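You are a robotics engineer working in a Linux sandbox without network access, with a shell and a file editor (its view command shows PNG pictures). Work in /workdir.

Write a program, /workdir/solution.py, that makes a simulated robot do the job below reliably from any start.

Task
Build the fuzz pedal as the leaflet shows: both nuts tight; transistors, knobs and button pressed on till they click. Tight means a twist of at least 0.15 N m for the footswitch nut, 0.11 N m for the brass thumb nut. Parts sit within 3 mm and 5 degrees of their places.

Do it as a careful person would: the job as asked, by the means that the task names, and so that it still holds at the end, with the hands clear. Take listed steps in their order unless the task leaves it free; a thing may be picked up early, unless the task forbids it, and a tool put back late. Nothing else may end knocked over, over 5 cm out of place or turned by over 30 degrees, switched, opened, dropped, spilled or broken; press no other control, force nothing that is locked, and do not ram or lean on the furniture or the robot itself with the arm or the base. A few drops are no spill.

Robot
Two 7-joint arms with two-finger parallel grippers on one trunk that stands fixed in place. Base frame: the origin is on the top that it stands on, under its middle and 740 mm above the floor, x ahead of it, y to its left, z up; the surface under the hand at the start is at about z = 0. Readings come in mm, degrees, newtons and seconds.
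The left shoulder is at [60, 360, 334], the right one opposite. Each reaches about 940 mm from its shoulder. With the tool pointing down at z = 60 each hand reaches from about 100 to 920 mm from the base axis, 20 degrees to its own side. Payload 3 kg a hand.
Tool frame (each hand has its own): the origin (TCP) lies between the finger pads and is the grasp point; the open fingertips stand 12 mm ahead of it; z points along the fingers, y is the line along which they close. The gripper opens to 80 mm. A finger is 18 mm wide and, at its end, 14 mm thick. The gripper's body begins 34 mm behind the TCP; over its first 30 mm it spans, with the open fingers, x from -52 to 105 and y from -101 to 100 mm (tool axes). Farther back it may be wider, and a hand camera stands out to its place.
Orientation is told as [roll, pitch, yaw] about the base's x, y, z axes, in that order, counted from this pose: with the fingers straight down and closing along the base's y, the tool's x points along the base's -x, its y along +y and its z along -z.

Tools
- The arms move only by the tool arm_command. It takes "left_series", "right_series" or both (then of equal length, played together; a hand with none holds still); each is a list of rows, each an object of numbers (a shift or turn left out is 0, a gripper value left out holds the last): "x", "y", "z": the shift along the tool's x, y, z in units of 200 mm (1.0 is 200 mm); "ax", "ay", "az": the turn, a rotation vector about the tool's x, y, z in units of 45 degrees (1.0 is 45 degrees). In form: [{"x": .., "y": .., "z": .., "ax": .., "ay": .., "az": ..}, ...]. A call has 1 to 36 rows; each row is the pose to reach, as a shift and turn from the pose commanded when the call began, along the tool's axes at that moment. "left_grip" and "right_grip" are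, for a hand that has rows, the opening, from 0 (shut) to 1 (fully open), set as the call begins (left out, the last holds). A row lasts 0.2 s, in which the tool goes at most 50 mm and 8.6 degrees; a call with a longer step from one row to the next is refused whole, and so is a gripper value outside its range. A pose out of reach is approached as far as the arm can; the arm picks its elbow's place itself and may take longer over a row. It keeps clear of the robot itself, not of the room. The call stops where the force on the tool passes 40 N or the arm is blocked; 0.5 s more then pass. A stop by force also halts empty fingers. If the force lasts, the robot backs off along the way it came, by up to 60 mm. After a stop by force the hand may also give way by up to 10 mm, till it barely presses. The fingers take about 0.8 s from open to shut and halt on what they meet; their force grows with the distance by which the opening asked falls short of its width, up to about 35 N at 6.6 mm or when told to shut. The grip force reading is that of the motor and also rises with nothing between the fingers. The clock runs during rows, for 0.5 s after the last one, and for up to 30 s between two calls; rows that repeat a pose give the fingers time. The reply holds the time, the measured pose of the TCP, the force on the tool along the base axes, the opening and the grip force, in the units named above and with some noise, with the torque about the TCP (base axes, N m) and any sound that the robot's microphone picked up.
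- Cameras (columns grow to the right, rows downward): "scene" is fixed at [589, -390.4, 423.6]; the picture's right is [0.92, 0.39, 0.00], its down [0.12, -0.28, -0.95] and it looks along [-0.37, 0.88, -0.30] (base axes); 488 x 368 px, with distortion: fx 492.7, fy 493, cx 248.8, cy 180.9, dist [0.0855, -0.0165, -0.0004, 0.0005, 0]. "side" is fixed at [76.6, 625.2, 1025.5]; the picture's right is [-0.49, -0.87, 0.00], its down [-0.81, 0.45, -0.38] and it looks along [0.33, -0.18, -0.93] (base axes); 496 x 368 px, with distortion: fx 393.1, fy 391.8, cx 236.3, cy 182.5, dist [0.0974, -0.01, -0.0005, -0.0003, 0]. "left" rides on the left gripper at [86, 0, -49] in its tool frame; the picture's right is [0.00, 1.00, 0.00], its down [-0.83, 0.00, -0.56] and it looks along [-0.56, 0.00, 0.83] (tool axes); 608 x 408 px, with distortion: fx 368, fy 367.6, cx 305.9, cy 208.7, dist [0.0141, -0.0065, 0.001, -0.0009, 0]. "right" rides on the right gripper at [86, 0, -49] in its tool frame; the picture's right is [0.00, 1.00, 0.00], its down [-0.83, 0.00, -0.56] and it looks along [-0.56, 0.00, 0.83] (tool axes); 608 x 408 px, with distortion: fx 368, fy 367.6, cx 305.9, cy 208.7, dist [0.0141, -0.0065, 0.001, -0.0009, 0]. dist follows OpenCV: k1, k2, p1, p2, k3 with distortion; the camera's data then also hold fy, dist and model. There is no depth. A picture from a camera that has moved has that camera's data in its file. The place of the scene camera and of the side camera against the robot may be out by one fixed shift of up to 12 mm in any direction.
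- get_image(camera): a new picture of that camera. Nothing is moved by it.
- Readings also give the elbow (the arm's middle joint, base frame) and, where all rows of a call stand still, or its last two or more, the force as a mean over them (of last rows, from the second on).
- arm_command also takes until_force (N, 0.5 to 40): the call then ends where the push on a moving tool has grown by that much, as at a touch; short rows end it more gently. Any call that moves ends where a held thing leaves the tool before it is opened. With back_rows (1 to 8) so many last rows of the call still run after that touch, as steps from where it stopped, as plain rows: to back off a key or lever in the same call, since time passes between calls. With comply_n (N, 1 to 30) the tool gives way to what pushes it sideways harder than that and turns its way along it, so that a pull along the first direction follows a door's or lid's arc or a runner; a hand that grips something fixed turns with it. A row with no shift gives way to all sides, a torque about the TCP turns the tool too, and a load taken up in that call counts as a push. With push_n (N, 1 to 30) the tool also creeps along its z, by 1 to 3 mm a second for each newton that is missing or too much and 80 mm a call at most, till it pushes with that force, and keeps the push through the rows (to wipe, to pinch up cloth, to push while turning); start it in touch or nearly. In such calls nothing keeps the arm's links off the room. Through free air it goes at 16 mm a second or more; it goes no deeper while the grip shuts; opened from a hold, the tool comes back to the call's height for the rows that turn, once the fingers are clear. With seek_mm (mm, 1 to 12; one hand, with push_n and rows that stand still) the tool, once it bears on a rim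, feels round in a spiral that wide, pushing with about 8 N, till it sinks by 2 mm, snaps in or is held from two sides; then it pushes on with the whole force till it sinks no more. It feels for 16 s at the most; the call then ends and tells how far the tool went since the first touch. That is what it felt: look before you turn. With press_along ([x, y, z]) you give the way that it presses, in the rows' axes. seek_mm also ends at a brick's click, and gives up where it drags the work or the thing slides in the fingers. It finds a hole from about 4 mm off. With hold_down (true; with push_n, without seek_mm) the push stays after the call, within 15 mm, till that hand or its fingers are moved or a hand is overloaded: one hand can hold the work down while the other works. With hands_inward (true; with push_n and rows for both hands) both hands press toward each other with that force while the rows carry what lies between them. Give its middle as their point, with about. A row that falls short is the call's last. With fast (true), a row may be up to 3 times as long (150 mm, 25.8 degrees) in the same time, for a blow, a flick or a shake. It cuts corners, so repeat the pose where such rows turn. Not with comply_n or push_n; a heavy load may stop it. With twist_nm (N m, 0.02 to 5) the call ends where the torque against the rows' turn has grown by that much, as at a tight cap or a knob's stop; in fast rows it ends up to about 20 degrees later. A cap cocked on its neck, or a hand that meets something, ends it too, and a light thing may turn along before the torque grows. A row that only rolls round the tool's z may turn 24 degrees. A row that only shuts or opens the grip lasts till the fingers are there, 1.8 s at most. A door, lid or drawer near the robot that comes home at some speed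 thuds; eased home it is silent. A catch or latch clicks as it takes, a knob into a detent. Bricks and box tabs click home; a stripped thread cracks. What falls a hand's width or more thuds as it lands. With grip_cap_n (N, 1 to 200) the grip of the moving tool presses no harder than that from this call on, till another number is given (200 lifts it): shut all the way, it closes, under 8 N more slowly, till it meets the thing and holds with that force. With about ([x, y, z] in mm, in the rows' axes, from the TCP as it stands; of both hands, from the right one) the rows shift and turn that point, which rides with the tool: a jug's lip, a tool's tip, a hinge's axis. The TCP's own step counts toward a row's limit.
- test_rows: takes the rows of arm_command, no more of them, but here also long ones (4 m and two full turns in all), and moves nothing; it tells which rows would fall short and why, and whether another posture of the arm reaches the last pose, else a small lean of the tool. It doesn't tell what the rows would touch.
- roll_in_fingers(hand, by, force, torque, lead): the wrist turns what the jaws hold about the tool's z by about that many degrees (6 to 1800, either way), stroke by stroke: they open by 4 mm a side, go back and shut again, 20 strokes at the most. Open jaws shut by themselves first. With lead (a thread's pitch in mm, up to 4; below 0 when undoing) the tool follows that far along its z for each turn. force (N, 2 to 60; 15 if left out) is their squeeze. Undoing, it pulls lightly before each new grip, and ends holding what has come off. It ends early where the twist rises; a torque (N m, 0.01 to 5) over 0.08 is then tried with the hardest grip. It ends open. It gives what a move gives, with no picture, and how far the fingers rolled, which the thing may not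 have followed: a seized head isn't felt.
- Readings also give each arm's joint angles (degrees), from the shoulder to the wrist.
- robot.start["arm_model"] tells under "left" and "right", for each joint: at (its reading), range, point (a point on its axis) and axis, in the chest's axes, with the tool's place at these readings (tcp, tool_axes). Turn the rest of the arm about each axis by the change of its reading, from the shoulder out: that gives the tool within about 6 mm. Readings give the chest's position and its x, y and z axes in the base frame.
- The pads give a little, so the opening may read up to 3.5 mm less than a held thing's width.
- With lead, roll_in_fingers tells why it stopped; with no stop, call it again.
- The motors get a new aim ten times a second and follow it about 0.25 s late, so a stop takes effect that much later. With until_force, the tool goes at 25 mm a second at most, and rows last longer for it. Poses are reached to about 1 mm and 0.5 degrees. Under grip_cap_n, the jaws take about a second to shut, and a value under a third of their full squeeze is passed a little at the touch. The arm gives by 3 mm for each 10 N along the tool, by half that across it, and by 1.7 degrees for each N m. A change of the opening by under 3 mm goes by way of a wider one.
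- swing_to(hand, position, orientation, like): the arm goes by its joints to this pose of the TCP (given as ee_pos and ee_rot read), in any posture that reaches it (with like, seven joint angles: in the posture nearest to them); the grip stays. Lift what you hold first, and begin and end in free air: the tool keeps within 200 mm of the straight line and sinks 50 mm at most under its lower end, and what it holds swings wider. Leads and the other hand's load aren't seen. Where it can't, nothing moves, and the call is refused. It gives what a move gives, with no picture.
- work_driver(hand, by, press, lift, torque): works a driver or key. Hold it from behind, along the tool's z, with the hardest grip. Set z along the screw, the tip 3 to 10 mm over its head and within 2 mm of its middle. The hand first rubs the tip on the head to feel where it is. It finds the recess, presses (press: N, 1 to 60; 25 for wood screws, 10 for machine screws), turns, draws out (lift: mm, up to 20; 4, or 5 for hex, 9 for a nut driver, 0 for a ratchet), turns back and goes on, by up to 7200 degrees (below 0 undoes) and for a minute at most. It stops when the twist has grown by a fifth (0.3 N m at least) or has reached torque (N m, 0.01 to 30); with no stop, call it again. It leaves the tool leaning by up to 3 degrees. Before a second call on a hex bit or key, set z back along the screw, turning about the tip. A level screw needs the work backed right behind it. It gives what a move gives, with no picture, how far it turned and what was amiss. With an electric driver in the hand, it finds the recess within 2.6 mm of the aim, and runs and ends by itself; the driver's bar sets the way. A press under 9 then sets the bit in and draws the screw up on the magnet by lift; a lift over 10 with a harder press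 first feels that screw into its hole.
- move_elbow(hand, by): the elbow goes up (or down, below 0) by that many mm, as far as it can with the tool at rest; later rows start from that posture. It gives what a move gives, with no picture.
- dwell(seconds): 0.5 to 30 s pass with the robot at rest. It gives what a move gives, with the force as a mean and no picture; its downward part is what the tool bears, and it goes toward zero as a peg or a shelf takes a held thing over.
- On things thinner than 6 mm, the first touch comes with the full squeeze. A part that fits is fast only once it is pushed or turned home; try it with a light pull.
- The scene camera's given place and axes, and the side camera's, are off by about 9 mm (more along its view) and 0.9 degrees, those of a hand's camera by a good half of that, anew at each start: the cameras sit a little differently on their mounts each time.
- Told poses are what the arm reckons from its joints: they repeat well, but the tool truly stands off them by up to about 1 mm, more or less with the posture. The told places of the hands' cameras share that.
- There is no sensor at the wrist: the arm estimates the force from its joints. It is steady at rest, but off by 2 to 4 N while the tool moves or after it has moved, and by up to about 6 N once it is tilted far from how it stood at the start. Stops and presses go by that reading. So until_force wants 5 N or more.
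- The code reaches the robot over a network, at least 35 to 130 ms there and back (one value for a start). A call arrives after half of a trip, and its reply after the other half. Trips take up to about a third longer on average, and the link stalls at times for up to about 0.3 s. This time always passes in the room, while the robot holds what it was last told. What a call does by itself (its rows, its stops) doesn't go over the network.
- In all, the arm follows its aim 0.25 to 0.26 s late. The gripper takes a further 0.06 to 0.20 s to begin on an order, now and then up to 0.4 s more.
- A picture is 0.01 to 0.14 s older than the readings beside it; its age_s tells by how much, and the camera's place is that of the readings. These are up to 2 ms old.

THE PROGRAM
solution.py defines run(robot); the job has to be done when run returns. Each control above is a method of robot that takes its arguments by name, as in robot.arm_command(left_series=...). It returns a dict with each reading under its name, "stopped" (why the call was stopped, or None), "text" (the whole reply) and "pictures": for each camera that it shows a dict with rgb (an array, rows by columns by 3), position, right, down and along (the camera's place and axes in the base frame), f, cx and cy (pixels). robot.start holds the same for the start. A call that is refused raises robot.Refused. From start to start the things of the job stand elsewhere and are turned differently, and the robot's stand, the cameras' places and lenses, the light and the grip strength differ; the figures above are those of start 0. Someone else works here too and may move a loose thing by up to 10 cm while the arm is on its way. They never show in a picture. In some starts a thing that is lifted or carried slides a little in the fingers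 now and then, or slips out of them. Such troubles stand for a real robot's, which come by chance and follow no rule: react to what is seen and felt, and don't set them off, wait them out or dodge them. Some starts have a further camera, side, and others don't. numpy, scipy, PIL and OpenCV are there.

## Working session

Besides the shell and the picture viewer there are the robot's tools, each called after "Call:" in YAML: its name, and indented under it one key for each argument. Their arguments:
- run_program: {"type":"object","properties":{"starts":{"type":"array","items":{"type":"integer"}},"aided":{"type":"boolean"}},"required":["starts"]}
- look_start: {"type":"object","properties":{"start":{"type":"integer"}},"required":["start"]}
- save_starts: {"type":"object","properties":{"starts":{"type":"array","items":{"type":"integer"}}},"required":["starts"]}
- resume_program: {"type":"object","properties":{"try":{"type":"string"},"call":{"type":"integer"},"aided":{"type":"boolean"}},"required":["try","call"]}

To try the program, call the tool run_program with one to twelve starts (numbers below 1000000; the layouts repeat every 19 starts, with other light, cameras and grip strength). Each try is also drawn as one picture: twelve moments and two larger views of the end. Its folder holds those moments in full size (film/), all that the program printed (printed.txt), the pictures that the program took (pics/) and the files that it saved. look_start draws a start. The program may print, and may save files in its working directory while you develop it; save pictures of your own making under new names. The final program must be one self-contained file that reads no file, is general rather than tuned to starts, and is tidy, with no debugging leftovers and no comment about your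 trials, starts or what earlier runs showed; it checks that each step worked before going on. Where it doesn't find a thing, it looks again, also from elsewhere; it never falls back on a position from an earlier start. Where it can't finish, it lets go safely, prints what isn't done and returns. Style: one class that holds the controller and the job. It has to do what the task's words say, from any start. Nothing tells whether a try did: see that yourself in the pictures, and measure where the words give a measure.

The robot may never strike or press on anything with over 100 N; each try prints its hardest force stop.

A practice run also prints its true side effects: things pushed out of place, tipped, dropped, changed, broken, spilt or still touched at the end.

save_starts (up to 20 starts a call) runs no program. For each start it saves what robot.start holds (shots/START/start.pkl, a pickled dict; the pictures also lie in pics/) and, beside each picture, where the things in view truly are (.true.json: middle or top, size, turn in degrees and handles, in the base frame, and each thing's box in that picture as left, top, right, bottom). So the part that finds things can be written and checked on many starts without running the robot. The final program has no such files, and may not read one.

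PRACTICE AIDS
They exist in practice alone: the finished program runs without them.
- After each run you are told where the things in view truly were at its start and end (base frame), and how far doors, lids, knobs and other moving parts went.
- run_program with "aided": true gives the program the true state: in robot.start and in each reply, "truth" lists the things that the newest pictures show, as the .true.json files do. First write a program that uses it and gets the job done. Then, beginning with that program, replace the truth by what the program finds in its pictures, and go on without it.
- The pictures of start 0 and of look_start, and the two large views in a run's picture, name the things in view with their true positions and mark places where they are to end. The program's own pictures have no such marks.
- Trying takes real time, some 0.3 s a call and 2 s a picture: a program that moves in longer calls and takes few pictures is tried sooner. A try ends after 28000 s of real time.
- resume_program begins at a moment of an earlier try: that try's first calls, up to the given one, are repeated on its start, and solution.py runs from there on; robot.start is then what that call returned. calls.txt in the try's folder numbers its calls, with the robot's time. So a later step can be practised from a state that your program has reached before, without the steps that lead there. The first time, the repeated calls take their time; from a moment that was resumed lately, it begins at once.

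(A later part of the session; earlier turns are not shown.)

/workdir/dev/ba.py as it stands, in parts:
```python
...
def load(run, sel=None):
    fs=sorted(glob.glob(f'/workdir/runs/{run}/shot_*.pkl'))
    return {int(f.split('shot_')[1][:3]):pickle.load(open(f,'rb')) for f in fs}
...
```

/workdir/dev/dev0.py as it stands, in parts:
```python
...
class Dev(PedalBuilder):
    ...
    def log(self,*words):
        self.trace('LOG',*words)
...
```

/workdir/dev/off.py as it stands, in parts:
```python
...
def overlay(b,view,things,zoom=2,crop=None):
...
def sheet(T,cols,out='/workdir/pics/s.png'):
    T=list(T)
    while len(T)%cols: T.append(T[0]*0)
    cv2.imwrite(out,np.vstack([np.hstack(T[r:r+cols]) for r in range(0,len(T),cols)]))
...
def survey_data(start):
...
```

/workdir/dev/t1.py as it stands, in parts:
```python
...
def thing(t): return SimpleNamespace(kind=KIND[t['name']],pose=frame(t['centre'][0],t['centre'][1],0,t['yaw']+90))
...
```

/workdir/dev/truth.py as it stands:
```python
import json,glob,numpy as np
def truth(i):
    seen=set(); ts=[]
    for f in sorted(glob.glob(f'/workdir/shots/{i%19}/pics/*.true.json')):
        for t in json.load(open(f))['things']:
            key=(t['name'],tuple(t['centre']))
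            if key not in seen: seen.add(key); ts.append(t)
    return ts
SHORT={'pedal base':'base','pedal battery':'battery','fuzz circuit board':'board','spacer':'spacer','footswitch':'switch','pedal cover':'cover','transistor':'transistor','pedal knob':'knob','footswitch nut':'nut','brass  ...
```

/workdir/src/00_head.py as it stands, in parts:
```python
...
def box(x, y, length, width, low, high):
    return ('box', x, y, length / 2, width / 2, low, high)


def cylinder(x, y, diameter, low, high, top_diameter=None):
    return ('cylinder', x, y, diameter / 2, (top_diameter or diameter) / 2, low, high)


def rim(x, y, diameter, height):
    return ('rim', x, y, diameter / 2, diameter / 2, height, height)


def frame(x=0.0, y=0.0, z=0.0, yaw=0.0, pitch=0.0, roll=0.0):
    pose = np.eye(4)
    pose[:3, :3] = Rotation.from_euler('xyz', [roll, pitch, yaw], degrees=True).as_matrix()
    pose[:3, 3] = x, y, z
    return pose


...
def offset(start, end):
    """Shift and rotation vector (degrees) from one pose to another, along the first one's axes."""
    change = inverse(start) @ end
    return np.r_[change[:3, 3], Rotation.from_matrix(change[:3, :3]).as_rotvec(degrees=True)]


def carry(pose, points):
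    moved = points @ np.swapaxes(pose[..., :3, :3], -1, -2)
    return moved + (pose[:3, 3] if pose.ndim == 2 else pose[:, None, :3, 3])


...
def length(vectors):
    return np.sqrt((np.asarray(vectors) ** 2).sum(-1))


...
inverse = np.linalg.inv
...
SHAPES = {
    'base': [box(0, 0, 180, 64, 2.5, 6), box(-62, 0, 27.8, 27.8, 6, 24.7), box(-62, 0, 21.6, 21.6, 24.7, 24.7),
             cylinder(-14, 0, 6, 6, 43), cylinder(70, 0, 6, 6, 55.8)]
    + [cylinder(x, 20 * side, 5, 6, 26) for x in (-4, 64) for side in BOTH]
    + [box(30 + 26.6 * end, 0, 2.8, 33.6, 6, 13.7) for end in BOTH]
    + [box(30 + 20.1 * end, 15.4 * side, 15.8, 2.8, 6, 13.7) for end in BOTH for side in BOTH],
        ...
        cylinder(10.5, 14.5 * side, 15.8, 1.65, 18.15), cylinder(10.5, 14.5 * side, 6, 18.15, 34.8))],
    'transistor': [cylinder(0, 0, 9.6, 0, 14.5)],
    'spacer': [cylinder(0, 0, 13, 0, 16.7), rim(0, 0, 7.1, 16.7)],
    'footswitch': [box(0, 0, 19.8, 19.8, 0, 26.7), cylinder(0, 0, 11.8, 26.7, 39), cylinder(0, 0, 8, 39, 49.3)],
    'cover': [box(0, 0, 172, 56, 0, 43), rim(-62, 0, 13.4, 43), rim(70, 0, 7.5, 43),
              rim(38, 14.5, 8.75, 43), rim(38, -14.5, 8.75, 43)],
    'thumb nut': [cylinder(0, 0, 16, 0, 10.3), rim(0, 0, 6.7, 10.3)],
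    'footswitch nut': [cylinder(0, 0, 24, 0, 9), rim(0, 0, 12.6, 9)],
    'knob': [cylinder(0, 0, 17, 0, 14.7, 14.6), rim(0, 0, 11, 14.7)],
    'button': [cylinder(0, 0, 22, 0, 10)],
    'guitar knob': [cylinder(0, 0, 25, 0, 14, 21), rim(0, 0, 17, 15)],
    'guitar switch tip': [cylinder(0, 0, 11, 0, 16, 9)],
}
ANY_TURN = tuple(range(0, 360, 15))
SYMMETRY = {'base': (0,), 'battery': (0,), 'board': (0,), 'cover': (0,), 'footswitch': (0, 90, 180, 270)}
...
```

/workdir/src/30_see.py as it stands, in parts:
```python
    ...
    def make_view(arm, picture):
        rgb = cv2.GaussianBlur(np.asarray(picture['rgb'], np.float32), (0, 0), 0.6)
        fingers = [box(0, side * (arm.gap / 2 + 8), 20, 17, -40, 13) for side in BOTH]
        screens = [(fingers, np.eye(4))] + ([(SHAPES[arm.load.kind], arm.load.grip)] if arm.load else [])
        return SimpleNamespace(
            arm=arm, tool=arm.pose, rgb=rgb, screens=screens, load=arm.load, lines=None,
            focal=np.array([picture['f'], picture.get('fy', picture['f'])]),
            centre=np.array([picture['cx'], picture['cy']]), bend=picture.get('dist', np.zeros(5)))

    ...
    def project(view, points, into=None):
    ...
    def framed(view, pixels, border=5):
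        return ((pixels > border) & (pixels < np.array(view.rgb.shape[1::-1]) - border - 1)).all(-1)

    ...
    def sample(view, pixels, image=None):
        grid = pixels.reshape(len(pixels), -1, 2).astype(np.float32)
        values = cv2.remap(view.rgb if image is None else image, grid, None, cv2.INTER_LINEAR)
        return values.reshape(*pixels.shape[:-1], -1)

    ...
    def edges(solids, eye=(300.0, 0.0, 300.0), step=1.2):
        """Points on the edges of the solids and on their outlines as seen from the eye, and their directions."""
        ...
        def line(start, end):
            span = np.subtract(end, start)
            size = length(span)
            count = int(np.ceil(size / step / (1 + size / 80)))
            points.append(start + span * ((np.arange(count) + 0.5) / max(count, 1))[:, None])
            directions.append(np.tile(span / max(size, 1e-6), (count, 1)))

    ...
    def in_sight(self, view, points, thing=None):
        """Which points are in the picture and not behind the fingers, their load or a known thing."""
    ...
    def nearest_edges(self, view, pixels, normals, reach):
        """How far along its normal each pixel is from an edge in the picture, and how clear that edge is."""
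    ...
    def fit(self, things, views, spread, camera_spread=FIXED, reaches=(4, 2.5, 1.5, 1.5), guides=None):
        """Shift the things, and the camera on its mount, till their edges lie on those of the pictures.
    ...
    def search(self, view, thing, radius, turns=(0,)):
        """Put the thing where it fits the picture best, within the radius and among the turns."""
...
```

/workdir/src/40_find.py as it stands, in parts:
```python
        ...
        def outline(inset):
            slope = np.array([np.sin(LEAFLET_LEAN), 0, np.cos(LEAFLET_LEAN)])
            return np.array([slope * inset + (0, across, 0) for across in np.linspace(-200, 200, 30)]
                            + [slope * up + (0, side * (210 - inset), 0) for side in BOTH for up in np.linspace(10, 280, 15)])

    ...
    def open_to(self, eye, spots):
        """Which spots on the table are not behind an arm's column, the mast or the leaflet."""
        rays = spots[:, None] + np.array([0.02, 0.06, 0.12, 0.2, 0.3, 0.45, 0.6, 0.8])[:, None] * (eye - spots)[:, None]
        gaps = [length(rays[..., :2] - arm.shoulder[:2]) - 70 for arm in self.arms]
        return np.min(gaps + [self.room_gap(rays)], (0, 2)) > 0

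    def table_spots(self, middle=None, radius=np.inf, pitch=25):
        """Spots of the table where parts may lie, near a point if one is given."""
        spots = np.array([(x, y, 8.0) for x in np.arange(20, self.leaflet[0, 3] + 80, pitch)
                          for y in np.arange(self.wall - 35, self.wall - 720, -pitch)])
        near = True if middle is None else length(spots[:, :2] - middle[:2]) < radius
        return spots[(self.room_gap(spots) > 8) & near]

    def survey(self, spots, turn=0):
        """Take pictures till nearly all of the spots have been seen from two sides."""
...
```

View /workdir/pics/s.png

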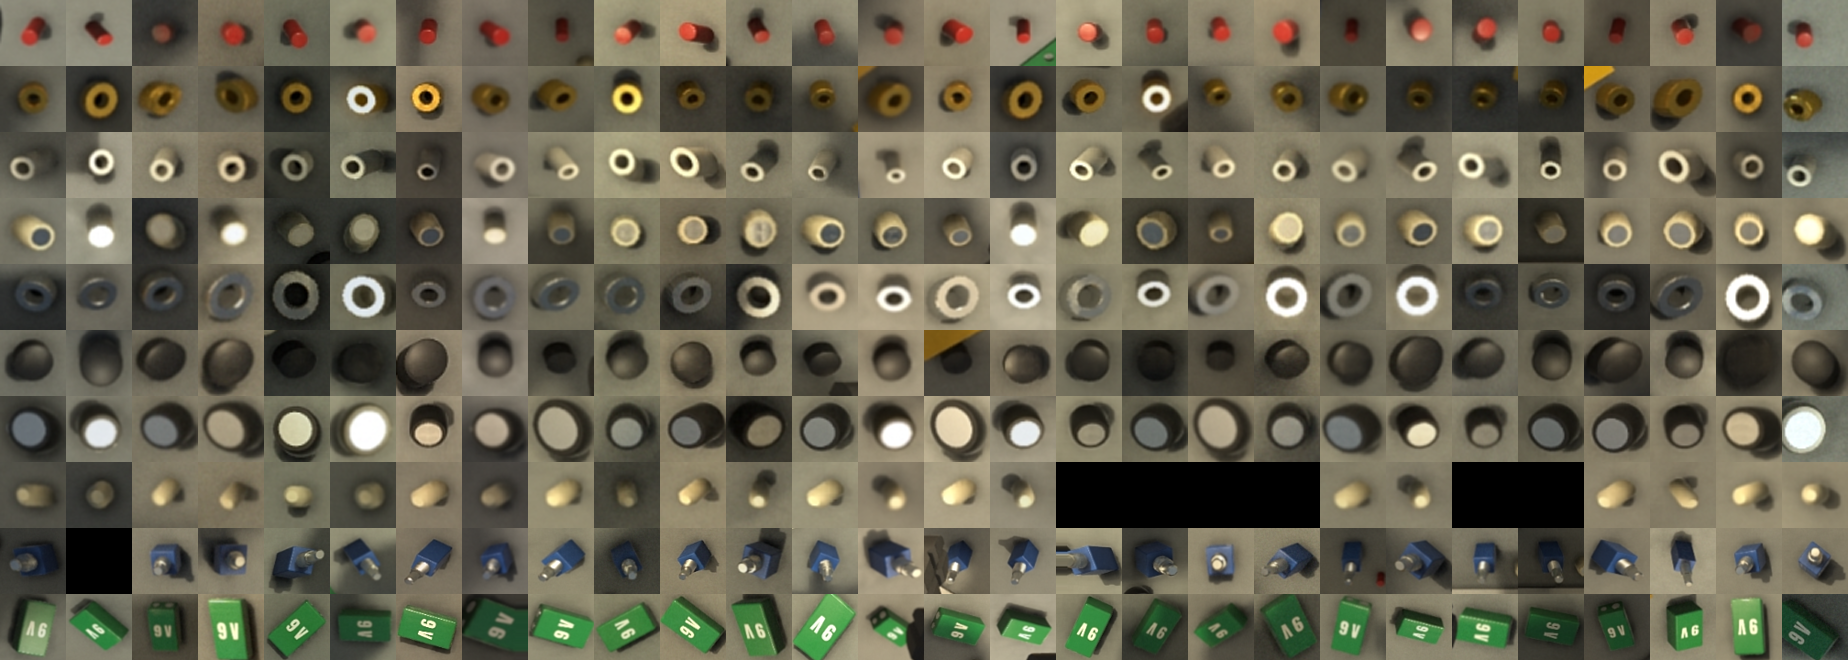

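```bash
cd /workdir && python3 - <<'EOF'
f='/workdir/src/00_head.py'; s=open(f).read()
s=s.replace("""ANY_TURN = tuple""","""# The colours of each kind of thing and where they show; the first one is where the search for it starts.
PAINT = {
    'cover': [('yellow', rim(-42, 0, 8, 43)), ('yellow', box(0, 0, 164, 49, 43, 43)), ('plain', box(0, 0, 200, 84, 22, 22)),
              ('dark', rim(-62, 0, 3, 43))],
    'base': [('dark', rim(-62, 0, 8, 18)), ('dark', box(-62, 0, 24.5, 24.5, 24, 24)), ('dark', box(3.4, 0, 0.1, 30, 12, 12)),
             ('dark', box(56.6, 0, 0.1, 30, 12, 12)), ('not dark', box(-62, 0, 46, 54, 6, 6)), ('plain', box(30, 0, 24, 14, 6, 6))],
    'board': [('green', rim(32, 0, 4, 1)), ('green', box(0, 0, 97, 40, 1, 1)), ('plain', box(0, 0, 115, 58, 0, 0)),
              ('light', rim(-17.5, 13.5, 13.2, 6)), ('light', rim(-17.5, -13.5, 13.2, 6))],
    'battery': [('green', rim(16, 0, 4, 17.5)), ('green', box(0, 0, 42, 22, 17.5, 17.5)), ('plain', box(0, 0, 68, 46, 9, 9))],
    'footswitch': [('blue', rim(0, 0, 16, 14)), ('blue', box(0, 0, 17, 17, 26, 26)), ('plain', rim(0, 0, 50, 14))],
    'transistor': [('red', rim(0, 0, 4, 12)), ('plain', rim(0, 0, 24, 8))],
    'thumb nut': [('yellow', rim(0, 0, 12, 9)), ('plain', rim(0, 0, 28, 5))],
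    'spacer': [('light', rim(0, 0, 10, 16.7)), ('not light', rim(0, 0, 2, 16.7)), ('not light', rim(0, 0, 24, 14))],
    'knob': [('light', rim(0, 0, 13.5, 14)), ('not light', rim(0, 0, 28, 10)), ('not dark', rim(0, 0, 4, 14.7))],
    'footswitch nut': [('odd', rim(0, 0, 19, 9)), ('not light', rim(0, 0, 4, 9)), ('table', rim(0, 0, 42, 4)),
                       ('plain', rim(0, 0, 19, 9))],
    'button': [('dark', rim(0, 0, 17, 9)), ('dark', rim(0, 0, 7, 11)), ('not dark', rim(0, 0, 38, 5))],
    'guitar knob': [('dark', rim(0, 0, 21.5, 12)), ('not dark', rim(0, 0, 9, 15)), ('not dark', rim(0, 0, 42, 7))],
    'guitar switch tip': [('light', rim(0, 0, 4, 14)), ('not light', rim(0, 0, 20, 10))],
}
ANY_TURN = tuple""")
open(f,'w').write(s)
f='/workdir/src/30_see.py'; s=open(f).read()
s=s.replace("load=arm.load, lines=None,","load=arm.load, lines=None, tints=None,")
open(f,'w').write(s)
EOF
cat >> src/40_find.py <<'EOF'

    @staticmethod
    def tints(view):
        """For each colour, how surely each pixel has it, judged against the grey of the table."""
        if view.tints is None:
            rgb = view.rgb + 4
            small = cv2.resize(view.rgb, None, fx=0.25, fy=0.25, interpolation=cv2.INTER_AREA).astype(np.uint8)
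            around = cv2.resize(cv2.medianBlur(small, 21), rgb.shape[1::-1]).astype(np.float32) + 4
            cast = np.median(rgb[::8, ::8] / rgb[::8, ::8].mean(2, keepdims=True), (0, 1))
            red, green, blue = np.moveaxis(np.log(rgb / cast), -1, 0)
            ratio = np.log(rgb / around)
            level = ratio.mean(2)

            def ramp(values, low, high):
                return np.clip((values - low) / (high - low), 0, 1)

            tints = {'red': ramp(red - green, 0.25, 0.5) * ramp(green - blue, 0.45, 0.25),
                     'yellow': ramp(green - blue, 0.3, 0.6) * ramp(red - green, -0.05, 0.08),
                     'green': ramp(green - red, 0.12, 0.3) * ramp(green - blue, 0, 0.1),
                     'blue': ramp(blue - red, 0.3, 0.6) * ramp(blue - green, 0.1, 0.25),
                     'dark': ramp(level, -0.15, -0.5), 'light': ramp(level, 0.05, 0.25),
                     'odd': ramp(np.abs(level) + 2 * np.ptp(ratio, axis=2), 0.1, 0.35)}
            tints.update({'plain': 1 - np.max([tints[name] for name in ('red', 'yellow', 'green', 'blue')], 0),
                          'table': 1 - tints['odd'], 'not dark': 1 - tints['dark'], 'not light': 1 - tints['light']})
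            view.tints = {name: values.astype(np.float16) for name, values in tints.items()}
        return view.tints

    def painted(self, view, kind, poses, patches=slice(None)):
        """How well the picture has the colours of a kind of thing at each of the poses."""
        score = 1.0
        for colour, patch in PAINT[kind][patches]:
            points = self.edges([patch], step=max(patch[3] / 4, 4))[0]
            pixels = self.project(view, carry(poses, points))
            inside = self.framed(view, pixels, 1)
            columns, rows = np.moveaxis(np.round(pixels).astype(int) * inside[..., None], -1, 0)
            score *= 0.1 + 0.9 * np.where(inside, self.tints(view)[colour][rows, columns], 0.5).mean(-1, dtype=float)
        return score

    def proposals(self, view, kind, spots, height):
        """The poses near the spots at which the picture looks most like a kind of thing."""
        colour, (_, x, y, _, _, z, _) = PAINT[kind][0]
        pitch = 4 if kind in SYMMETRY else 2
        steps = np.arange(-12, 12.1, pitch)
        points = (spots[:, None] * (1, 1, 0) + [(u, v, height) for u in steps for v in steps]).reshape(-1, 3)
        poses = np.tile(np.eye(4), (len(points), 1, 1))
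        poses[:, :3, 3] = points - (x, y, 0)
        poses = poses[self.painted(view, kind, poses, slice(1)) > 0.45] @ frame(x, y)
        turns = range(0, 360 // len(SYMMETRY[kind]), 6) if kind in SYMMETRY else (0,)
        poses = poses[::len(poses) * len(turns) // 60000 + 1]
        poses = (poses[:, None] @ np.array([frame(yaw=turn) @ frame(-x, -y) for turn in turns])).reshape(-1, 4, 4)
        scores = self.painted(view, kind, poses) if len(poses) else np.zeros(0)
        found = []
        while len(found) < (2 if kind in SYMMETRY else 5) and scores.max(initial=0) > 0.15:
            found.append((scores.max(), poses[scores.argmax()]))
            scores[length(poses[:, :3, 3] - found[-1][1][:3, 3]) < 16] = 0
        return found

    def judge(self, thing, views):
        """Fit the thing in each view that shows it; gives how like it the pictures are, from 0 to 1."""
        results, known = [], thing.pose
        middle = carry(known, np.array([[0, 0, 8.0]]))
        for view in views:
            eye = (view.tool @ view.arm.camera)[:3, 3]
            if not (self.in_sight(view, middle, thing)[0] and self.framed(view, self.project(view, middle), 14)[0]
                    and self.open_to(eye, middle)[0]):
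                continue
            thing.pose = known
            self.search(view, thing, 6 if view.arm.calibrated else 12, (-6, -3, 0, 3, 6) if thing.kind in SYMMETRY else (0,))
            share, count = self.fit([thing], [view], (3, 3, 0, 0, 0, 3), reaches=(3, 1.5, 1.5))
            paint = self.painted(view, thing.kind, thing.pose[None])[0]
            results.append((share, paint, count / length(eye - middle[0]) ** 2, thing.pose))
        if not results:
            thing.pose = known
            return 0.0
        shares, paints, weights, poses = zip(*results)
        thing.pose = poses[np.argmax(np.multiply(shares, paints) * weights)]
        thing.info = (len(results), np.average(shares, weights=np.add(weights, 1e-9)), np.average(paints, weights=np.add(weights, 1e-9)))
        return thing.info[1] * np.sqrt(thing.info[2])
EOF
cat > dev/t14.py <<'EOF'
exec(open('/workdir/dev/off.py').read())
for s in map(int,sys.argv[1:]):
    b,views=survey_data(s); views=views[2:]; spots=b.table_spots(); t0=time.time(); C=[]
    for kind in PAINT:
        P=[]
        for v in views:
            eye=(v.tool@v.arm.camera)[:3,3]; vis=b.in_sight(v,spots)&b.open_to(eye,spots)
            P+=b.proposals(v,kind,spots[vis],0)
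        K=[]
        for sc,p in sorted(P,key=lambda x:-x[0]):
            if len(K)<8 and all(length(offset(p,k.pose)[:3])>10 or abs(offset(p,k.pose)[5])>20 for k in K): K.append(SimpleNamespace(kind=kind,pose=p,p0=sc))
        C+=K
    t1=time.time()
    for k in C: k.info=(0,0,0); k.score=b.judge(k,views)
    print('start',s,len(C),f'{t1-t0:.1f} {time.time()-t1:.1f}')
    for t in b.true:
        near=sorted([k for k in C if length(k.pose[:2,3]-t.pose[:2,3])<12],key=lambda k:-k.score)
        print(f'  {t.kind:18s}',' | '.join(f"{k.kind[:12]} {k.score:.2f} (n{k.info[0]} e{k.info[1]:.2f} p{k.info[2]:.2f})"+(f' {offset(t.pose,k.pose)[[0,1,5]].round()}' if k.kind in SYMMETRY else '') for k in near[:3]))
    F=sorted([k for k in C if all(length(k.pose[:2,3]-t.pose[:2,3])>=12 for t in b.true)],key=lambda k:-k.score)
    print('  false',[(k.kind,k.pose[:2,3].round().tolist(),round(k.score,2)) for k in F[:5]])
EOF
python3 dev/t14.py 38 41 2>&1 | sed 's/np.float64//g'
```

```text
start 38 101 32.9 11.2
  base               base 0.79 (n5 e0.88 p0.81) [ 0. -1.  0.] | guitar knob 0.20 (n5 e0.37 p0.31)
  battery            battery 0.82 (n5 e0.83 p0.98) [  0.   0. 180.] | battery 0.80 (n5 e0.81 p0.98) [-0.  0. -0.] | knob 0.21 (n5 e0.38 p0.30)
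  board              board 0.65 (n6 e0.81 p0.65) [-1. -0.  1.]
  spacer             spacer 0.90 (n4 e0.93 p0.94) | footswitch n 0.23 (n4 e0.35 p0.44)
  spacer             spacer 0.89 (n6 e0.89 p1.00)
  footswitch         footswitch 0.46 (n5 e0.62 p0.54) [   2.    2. -179.] | button 0.39 (n5 e0.53 p0.55) | footswitch 0.39 (n5 e0.55 p0.49) [   2.    2. -178.]
  cover              cover 0.85 (n6 e0.94 p0.81) [-0.  1.  0.] | cover 0.19 (n6 e0.26 p0.53) [-1.  9. 10.]
  transistor         transistor 0.95 (n5 e0.95 p1.00) | transistor 0.12 (n4 e0.23 p0.25)
  knob               knob 0.85 (n4 e0.85 p1.00) | guitar switc 0.45 (n4 e0.49 p0.84) | guitar knob 0.37 (n4 e0.51 p0.54)
  transistor         transistor 0.82 (n5 e0.88 p0.86) | guitar switc 0.35 (n5 e0.73 p0.23)
  knob               knob 0.87 (n6 e0.87 p0.99) | guitar switc 0.45 (n6 e0.52 p0.74) | guitar knob 0.35 (n6 e0.50 p0.49)
  footswitch nut     footswitch n 0.66 (n4 e0.67 p0.97)
  thumb nut          thumb nut 0.58 (n4 e0.64 p0.82) | spacer 0.54 (n4 e0.57 p0.88) | footswitch n 0.27 (n4 e0.39 p0.48)
  button             button 0.66 (n5 e0.69 p0.92) | footswitch n 0.47 (n5 e0.49 p0.92)
  guitar switch tip  guitar switc 0.53 (n4 e0.54 p0.99)
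  guitar knob        guitar knob 0.58 (n3 e0.59 p0.97) | knob 0.34 (n3 e0.36 p0.92) | guitar switc 0.27 (n3 e0.36 p0.59)
  guitar knob        guitar knob 0.40 (n4 e0.58 p0.47) | knob 0.29 (n4 e0.32 p0.84) | guitar switc 0.23 (n4 e0.29 p0.63)
  guitar knob        guitar knob 0.47 (n5 e0.63 p0.57) | knob 0.35 (n5 e0.37 p0.88) | guitar switc 0.29 (n5 e0.40 p0.53)
  false [('battery', [301.0, 417.0], (0.35)), ('spacer', [266.0, 381.0], (0.34)), ('battery', [302.0, 413.0], (0.34)), ('spacer', [275.0, 413.0], (0.32)), ('spacer', [288.0, 389.0], (0.29))]
start 41 103 33.0 10.1
  base               base 0.57 (n7 e0.70 p0.66) [0. 1. 0.] | guitar knob 0.24 (n7 e0.39 p0.39) | base 0.16 (n7 e0.31 p0.26) [ 3.  9. -7.]
  battery            battery 0.77 (n6 e0.83 p0.86) [-1. -0. -0.] | knob 0.22 (n6 e0.37 p0.34) | battery 0.18 (n6 e0.32 p0.32) [-2. 10. 14.]
  board              board 0.69 (n4 e0.82 p0.70) [1. 1. 0.] | board 0.11 (n4 e0.37 p0.08) [  5.  10. -24.] | board 0.10 (n4 e0.40 p0.07) [  1.  -3. 173.]
  spacer             spacer 0.86 (n4 e0.86 p1.00)
  spacer             spacer 0.86 (n5 e0.86 p1.00)
  footswitch         footswitch 0.60 (n3 e0.74 p0.67) [ 0.  1. 91.] | button 0.31 (n3 e0.47 p0.43) | footswitch 0.27 (n3 e0.32 p0.72) [-0. -5. 83.]
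  cover              cover 0.73 (n5 e0.88 p0.68) [1. 0. 0.] | guitar knob 0.12 (n5 e0.27 p0.22) | cover 0.08 (n5 e0.17 p0.20) [   7.   -9. -173.]
  transistor         transistor 0.88 (n7 e0.89 p0.98) | transistor 0.11 (n7 e0.29 p0.14)
  knob               knob 0.78 (n5 e0.78 p0.99) | spacer 0.38 (n5 e0.61 p0.38) | guitar switc 0.36 (n5 e0.57 p0.39)
  transistor         transistor 0.94 (n4 e0.95 p0.97) | transistor 0.22 (n4 e0.35 p0.40)
  knob               knob 0.77 (n6 e0.79 p0.94) | guitar switc 0.39 (n6 e0.50 p0.62) | footswitch n 0.19 (n6 e0.35 p0.30)
  footswitch nut     footswitch n 0.65 (n5 e0.69 p0.87)
  thumb nut          thumb nut 0.78 (n4 e0.78 p1.00) | button 0.27 (n4 e0.45 p0.36) | footswitch n 0.23 (n4 e0.34 p0.44)
  button             button 0.72 (n8 e0.84 p0.75) | footswitch n 0.39 (n8 e0.39 p0.99) | button 0.33 (n8 e0.37 p0.78)
  guitar knob        guitar knob 0.60 (n4 e0.64 p0.87) | footswitch n 0.27 (n4 e0.46 p0.36) | button 0.27 (n4 e0.40 p0.46)
  guitar knob        guitar knob 0.54 (n4 e0.60 p0.79) | footswitch n 0.39 (n4 e0.54 p0.52) | button 0.22 (n5 e0.34 p0.41)
  guitar switch tip  guitar switc 0.53 (n3 e0.55 p0.95)
  guitar knob        guitar knob 0.54 (n3 e0.59 p0.84) | footswitch n 0.39 (n3 e0.51 p0.58) | button 0.25 (n3 e0.41 p0.38)
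  false [('spacer', [244.0, -16.0], (0.51)), ('spacer', [220.0, -14.0], (0.47)), ('guitar switch tip', [218.0, -47.0], (0.43)), ('battery', [233.0, -63.0], (0.41)), ('battery', [241.0, -51.0], (0.4))]
```

```bash
cd /workdir && cat > dev/t15.py <<'EOF'
exec(open('/workdir/dev/off.py').read())
# closest views of kinds with overlay
K=['footswitch','thumb nut','footswitch nut','button','guitar knob','guitar switch tip']; got={k:[] for k in K}
for s in (20,21,38,41,42,43,44,45,46,47,48,49,50,56):
    b,views=survey_data(s); d=glob.glob(f'/workdir/runs/*_start{s}/survey.pkl')[-1][:-11]
    for f in sorted(glob.glob(d+'/shot_*.pkl'))[len(views):]:
        x=pickle.load(open(f,'rb')); arm=b.arms[x['arm']=='right']; arm.pose=x['pose']; arm.gap=x['gap']
        v=b.make_view(arm,x['pic']); v.raw=x['pic']['rgb']; views.append(v)
    for t in b.true:
        for v in views:
            if t.kind in K and v.arm.calibrated and b.in_sight(v,t.pose[None,:3,3]+(0,0,10))[0] and b.framed(v,b.project(v,t.pose[:3,3]+(0,0,15)),50):
                loc=carry(inverse(v.tool@v.arm.camera),t.pose[:3,3]); sharp=cv2.Laplacian(v.raw.mean(2),-1).std()
                got[t.kind].append((loc[2]-6*min(sharp,8),s,b,v,t))
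T=[]
for k in K:
    used=set()
    for d,s,b,v,t in sorted(got[k],key=lambda g:g[0]):
        if s in used or len(used)>=4: continue
        used.add(s); t=SimpleNamespace(kind=k,pose=t.pose); b.search(v,t,4); b.fit([t],[v],(2,2,0,0,0,2))
        c=(b.project(v,t.pose[:3,3]+(0,0,8 if k!='footswitch' else 25))+.5); z=3 if k!='footswitch' else 1.6
        for th in ([],[t]):
            im=overlay(b,v,th,z); T.append(cv2.getRectSubPix(im,(220,220),tuple(map(float,(c*z).round()+.5))))
sheet(T,8)
EOF
python3 dev/t15.py
```

```text
(no output)
```

View /workdir/pics/s.png

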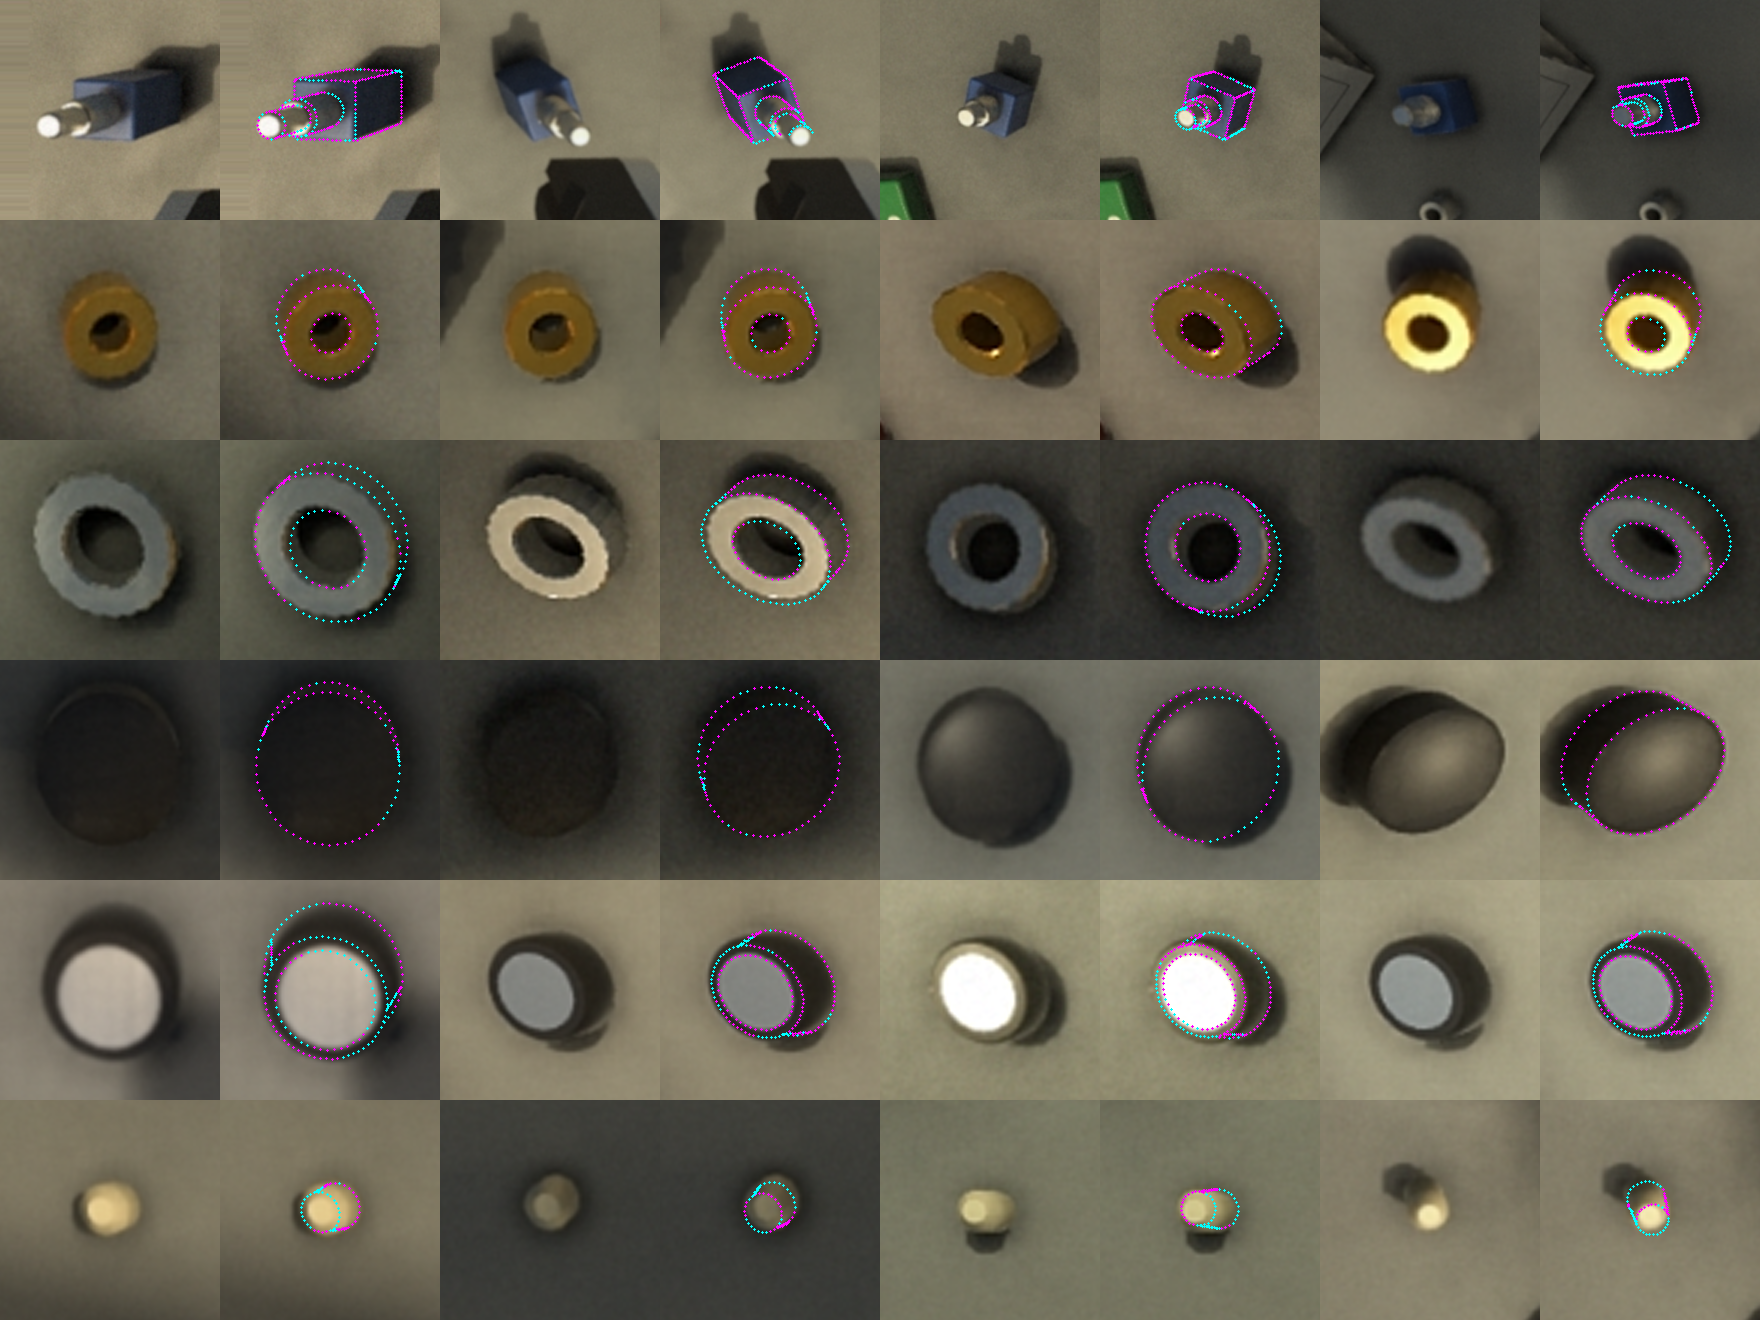

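```bash
cd /workdir && cat > dev/t16.py <<'EOF'
exec(open('/workdir/dev/off.py').read())
M={'footswitch':([19.8,26.7,11.8,39,8,49.3],lambda w,h,d,h2,d2,h3:[box(0,0,w,w,0,h),cylinder(0,0,d,h,h2),cylinder(0,0,d2,h2,h3)]),
'thumb nut':([16,10.3,6.7],lambda d,h,i:[cylinder(0,0,d,0,h),rim(0,0,i,h)]),
'footswitch nut':([24,9,12.6],lambda d,h,i:[cylinder(0,0,d,0,h),rim(0,0,i,h)]),
'button':([22,10],lambda d,h:[cylinder(0,0,d,0,h)]),
'guitar knob':([25,14,21,17],lambda d,h,t,i:[cylinder(0,0,d,0,h,t),rim(0,0,i,h+.3)]),
'guitar switch tip':([11,16,7],lambda d,h,t:[cylinder(0,0,d,0,h,t)]),
'knob':([17,14.7,14.6,11],lambda d,h,t,i:[cylinder(0,0,d,0,h,t),rim(0,0,i,h)]),
'spacer':([13,16.7,7.1],lambda d,h,i:[cylinder(0,0,d,0,h),rim(0,0,i,h)]),
'transistor':([9.6,14.5],lambda d,h:[cylinder(0,0,d,0,h)])}
K=list(M); got={k:[] for k in K}
for s in (20,21,38,41,42,43,44,45,46,47,48,49,50,56):
    b,views=survey_data(s); d=glob.glob(f'/workdir/runs/*_start{s}/survey.pkl')[-1][:-11]
    for f in sorted(glob.glob(d+'/shot_*.pkl'))[len(views):]:
        x=pickle.load(open(f,'rb')); arm=b.arms[x['arm']=='right']; arm.pose=x['pose']; arm.gap=x['gap']
        v=b.make_view(arm,x['pic']); v.raw=x['pic']['rgb']; views.append(v)
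    for k in K:
      g=[]
      for t in b.true:
        for v in views:
            if t.kind==k and v.arm.calibrated and b.in_sight(v,t.pose[None,:3,3]+(0,0,10))[0] and b.framed(v,b.project(v,t.pose[:3,3]+(0,0,15)),50):
                g.append((carry(inverse(v.tool@v.arm.camera),t.pose[:3,3])[2],s,b,v,t))
      got[k]+=sorted(g,key=lambda g:g[0])[:2]
    for v in views: v.raw=None
for k in K:
    G=[]
    for d,s,b,v,t in got[k]:
        t=SimpleNamespace(kind=k,pose=t.pose); b.fit([t],[v],(2,2,0,0,0,2)); G.append((b,v,t,t.pose))
    def ev(p):
        SHAPES[k]=M[k][1](*p); tot=0
        for b,v,t,p0 in G:
            t.pose=p0; b.fit([t],[v],(2,2,0,0,0,2),reaches=(3,1.5)); _,uv,n=b.outline(v,t); m,c=b.nearest_edges(v,uv,n,2); tot+=np.mean(c/(1+(m/.6)**2))
        return tot/len(G)
    p=np.array(M[k][0],float); best=b0=ev(p)
    for st in (.8,.8,.4,.2):
        for i in range(len(p)):
            for sg in (1,-1):
                q=p.copy(); q[i]+=sg*st; e=ev(q)
                if e>best: best,p=e,q; break
    print(k,len(G),f'{b0:.3f} {best:.3f}',M[k][0],p,flush=True)
EOF
python3 dev/t16.py
```

```text
footswitch 28 0.571 0.605 [19.8, 26.7, 11.8, 39, 8, 49.3] [19.4 27.1 10.8 40.2  7.6 48.7]
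thumb nut 28 0.630 0.699 [16, 10.3, 6.7] [15.6  9.9  6.7]
footswitch nut 28 0.523 0.658 [24, 9, 12.6] [23.2  8.4 12.6]
button 28 0.743 0.743 [22, 10] [22. 10.]
guitar knob 28 0.508 0.697 [25, 14, 21, 17] [23.  15.6 22.2 17.2]
guitar switch tip 21 0.450 0.534 [11, 16, 7] [12.  17.2  6.4]
knob 28 0.613 0.666 [17, 14.7, 14.6, 11] [17.  13.9 15.  11. ]
spacer 28 0.736 0.742 [13, 16.7, 7.1] [13.  16.3  6.9]
transistor 28 0.723 0.733 [9.6, 14.5] [ 9.4 14.3]
```

```bash
cd /workdir && python3 - <<'EOF'
f='/workdir/src/00_head.py'; s=open(f).read()
for a,b in [("[box(0, 0, 19.8, 19.8, 0, 26.7), cylinder(0, 0, 11.8, 26.7, 39), cylinder(0, 0, 8, 39, 49.3)]","[box(0, 0, 19.6, 19.6, 0, 27), cylinder(0, 0, 11.2, 27, 40), cylinder(0, 0, 7.7, 40, 49)]"),
("[cylinder(0, 0, 16, 0, 10.3), rim(0, 0, 6.7, 10.3)]","[cylinder(0, 0, 15.6, 0, 10), rim(0, 0, 6.7, 10)]"),
("[cylinder(0, 0, 24, 0, 9), rim(0, 0, 12.6, 9)]","[cylinder(0, 0, 23.2, 0, 8.4), rim(0, 0, 12.6, 8.4)]"),
("[cylinder(0, 0, 17, 0, 14.7, 14.6), rim(0, 0, 11, 14.7)]","[cylinder(0, 0, 17, 0, 14, 15), rim(0, 0, 11, 14.3)]"),
("[cylinder(0, 0, 13, 0, 16.7), rim(0, 0, 7.1, 16.7)]","[cylinder(0, 0, 13, 0, 16.4), rim(0, 0, 7, 16.4)]"),
("[cylinder(0, 0, 25, 0, 14, 21), rim(0, 0, 17, 15)]","[cylinder(0, 0, 23.5, 0, 15, 22), rim(0, 0, 17.2, 15.5)]"),
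("[cylinder(0, 0, 11, 0, 16, 9)]","[cylinder(0, 0, 12, 0, 17.2, 6.4)]"),("[cylinder(0, 0, 9.6, 0, 14.5)]","[cylinder(0, 0, 9.5, 0, 14.3)]")]:
    assert a in s,a; s=s.replace(a,b)
open(f,'w').write(s)
EOF
cat > dev/t17.py <<'EOF'
exec(open('/workdir/dev/off.py').read())
acc=[]; side=[]
X,Y=np.meshgrid(np.arange(-30,30,.1),np.arange(20,-20,-.1))
for s in (20,21,38,41,42,43,44,45,46,47,48,49,50,56):
    b,views=survey_data(s); t,=[t for t in b.true if t.kind=='battery']
    for v in views[2:]:
        if v.arm.calibrated and b.in_sight(v,t.pose[None,:3,3]+(0,0,10))[0] and b.framed(v,b.project(v,t.pose[:3,3]),40):
            b.fit([t],[v],(2,2,0,0,0,2)); im=b.sample(v,b.project(v,carry(t.pose,np.stack([X,Y,X*0+17.5],-1).reshape(-1,3))).reshape(*X.shape,2),v.raw.astype(np.float32))
            acc.append(im/im[100:300,100:500].mean()*110)
m=np.mean(acc,0).clip(0,255).astype(np.uint8)[...,::-1].copy(); f=(m.astype(float)-m[::-1,::-1])[...,2:].repeat(3,2)+128
f=f.clip(0,255).astype(np.uint8).copy()
for im in (m,f):
  for k in range(-10,11,5): cv2.line(im,(300+10*k,0),(300+10*k,400),(0,0,255)); cv2.line(im,(0,200+10*k),(600,200+10*k),(0,0,255))
sheet([m,f],2); print(len(acc))
EOF
python3 dev/t17.py
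```

```text
65
```

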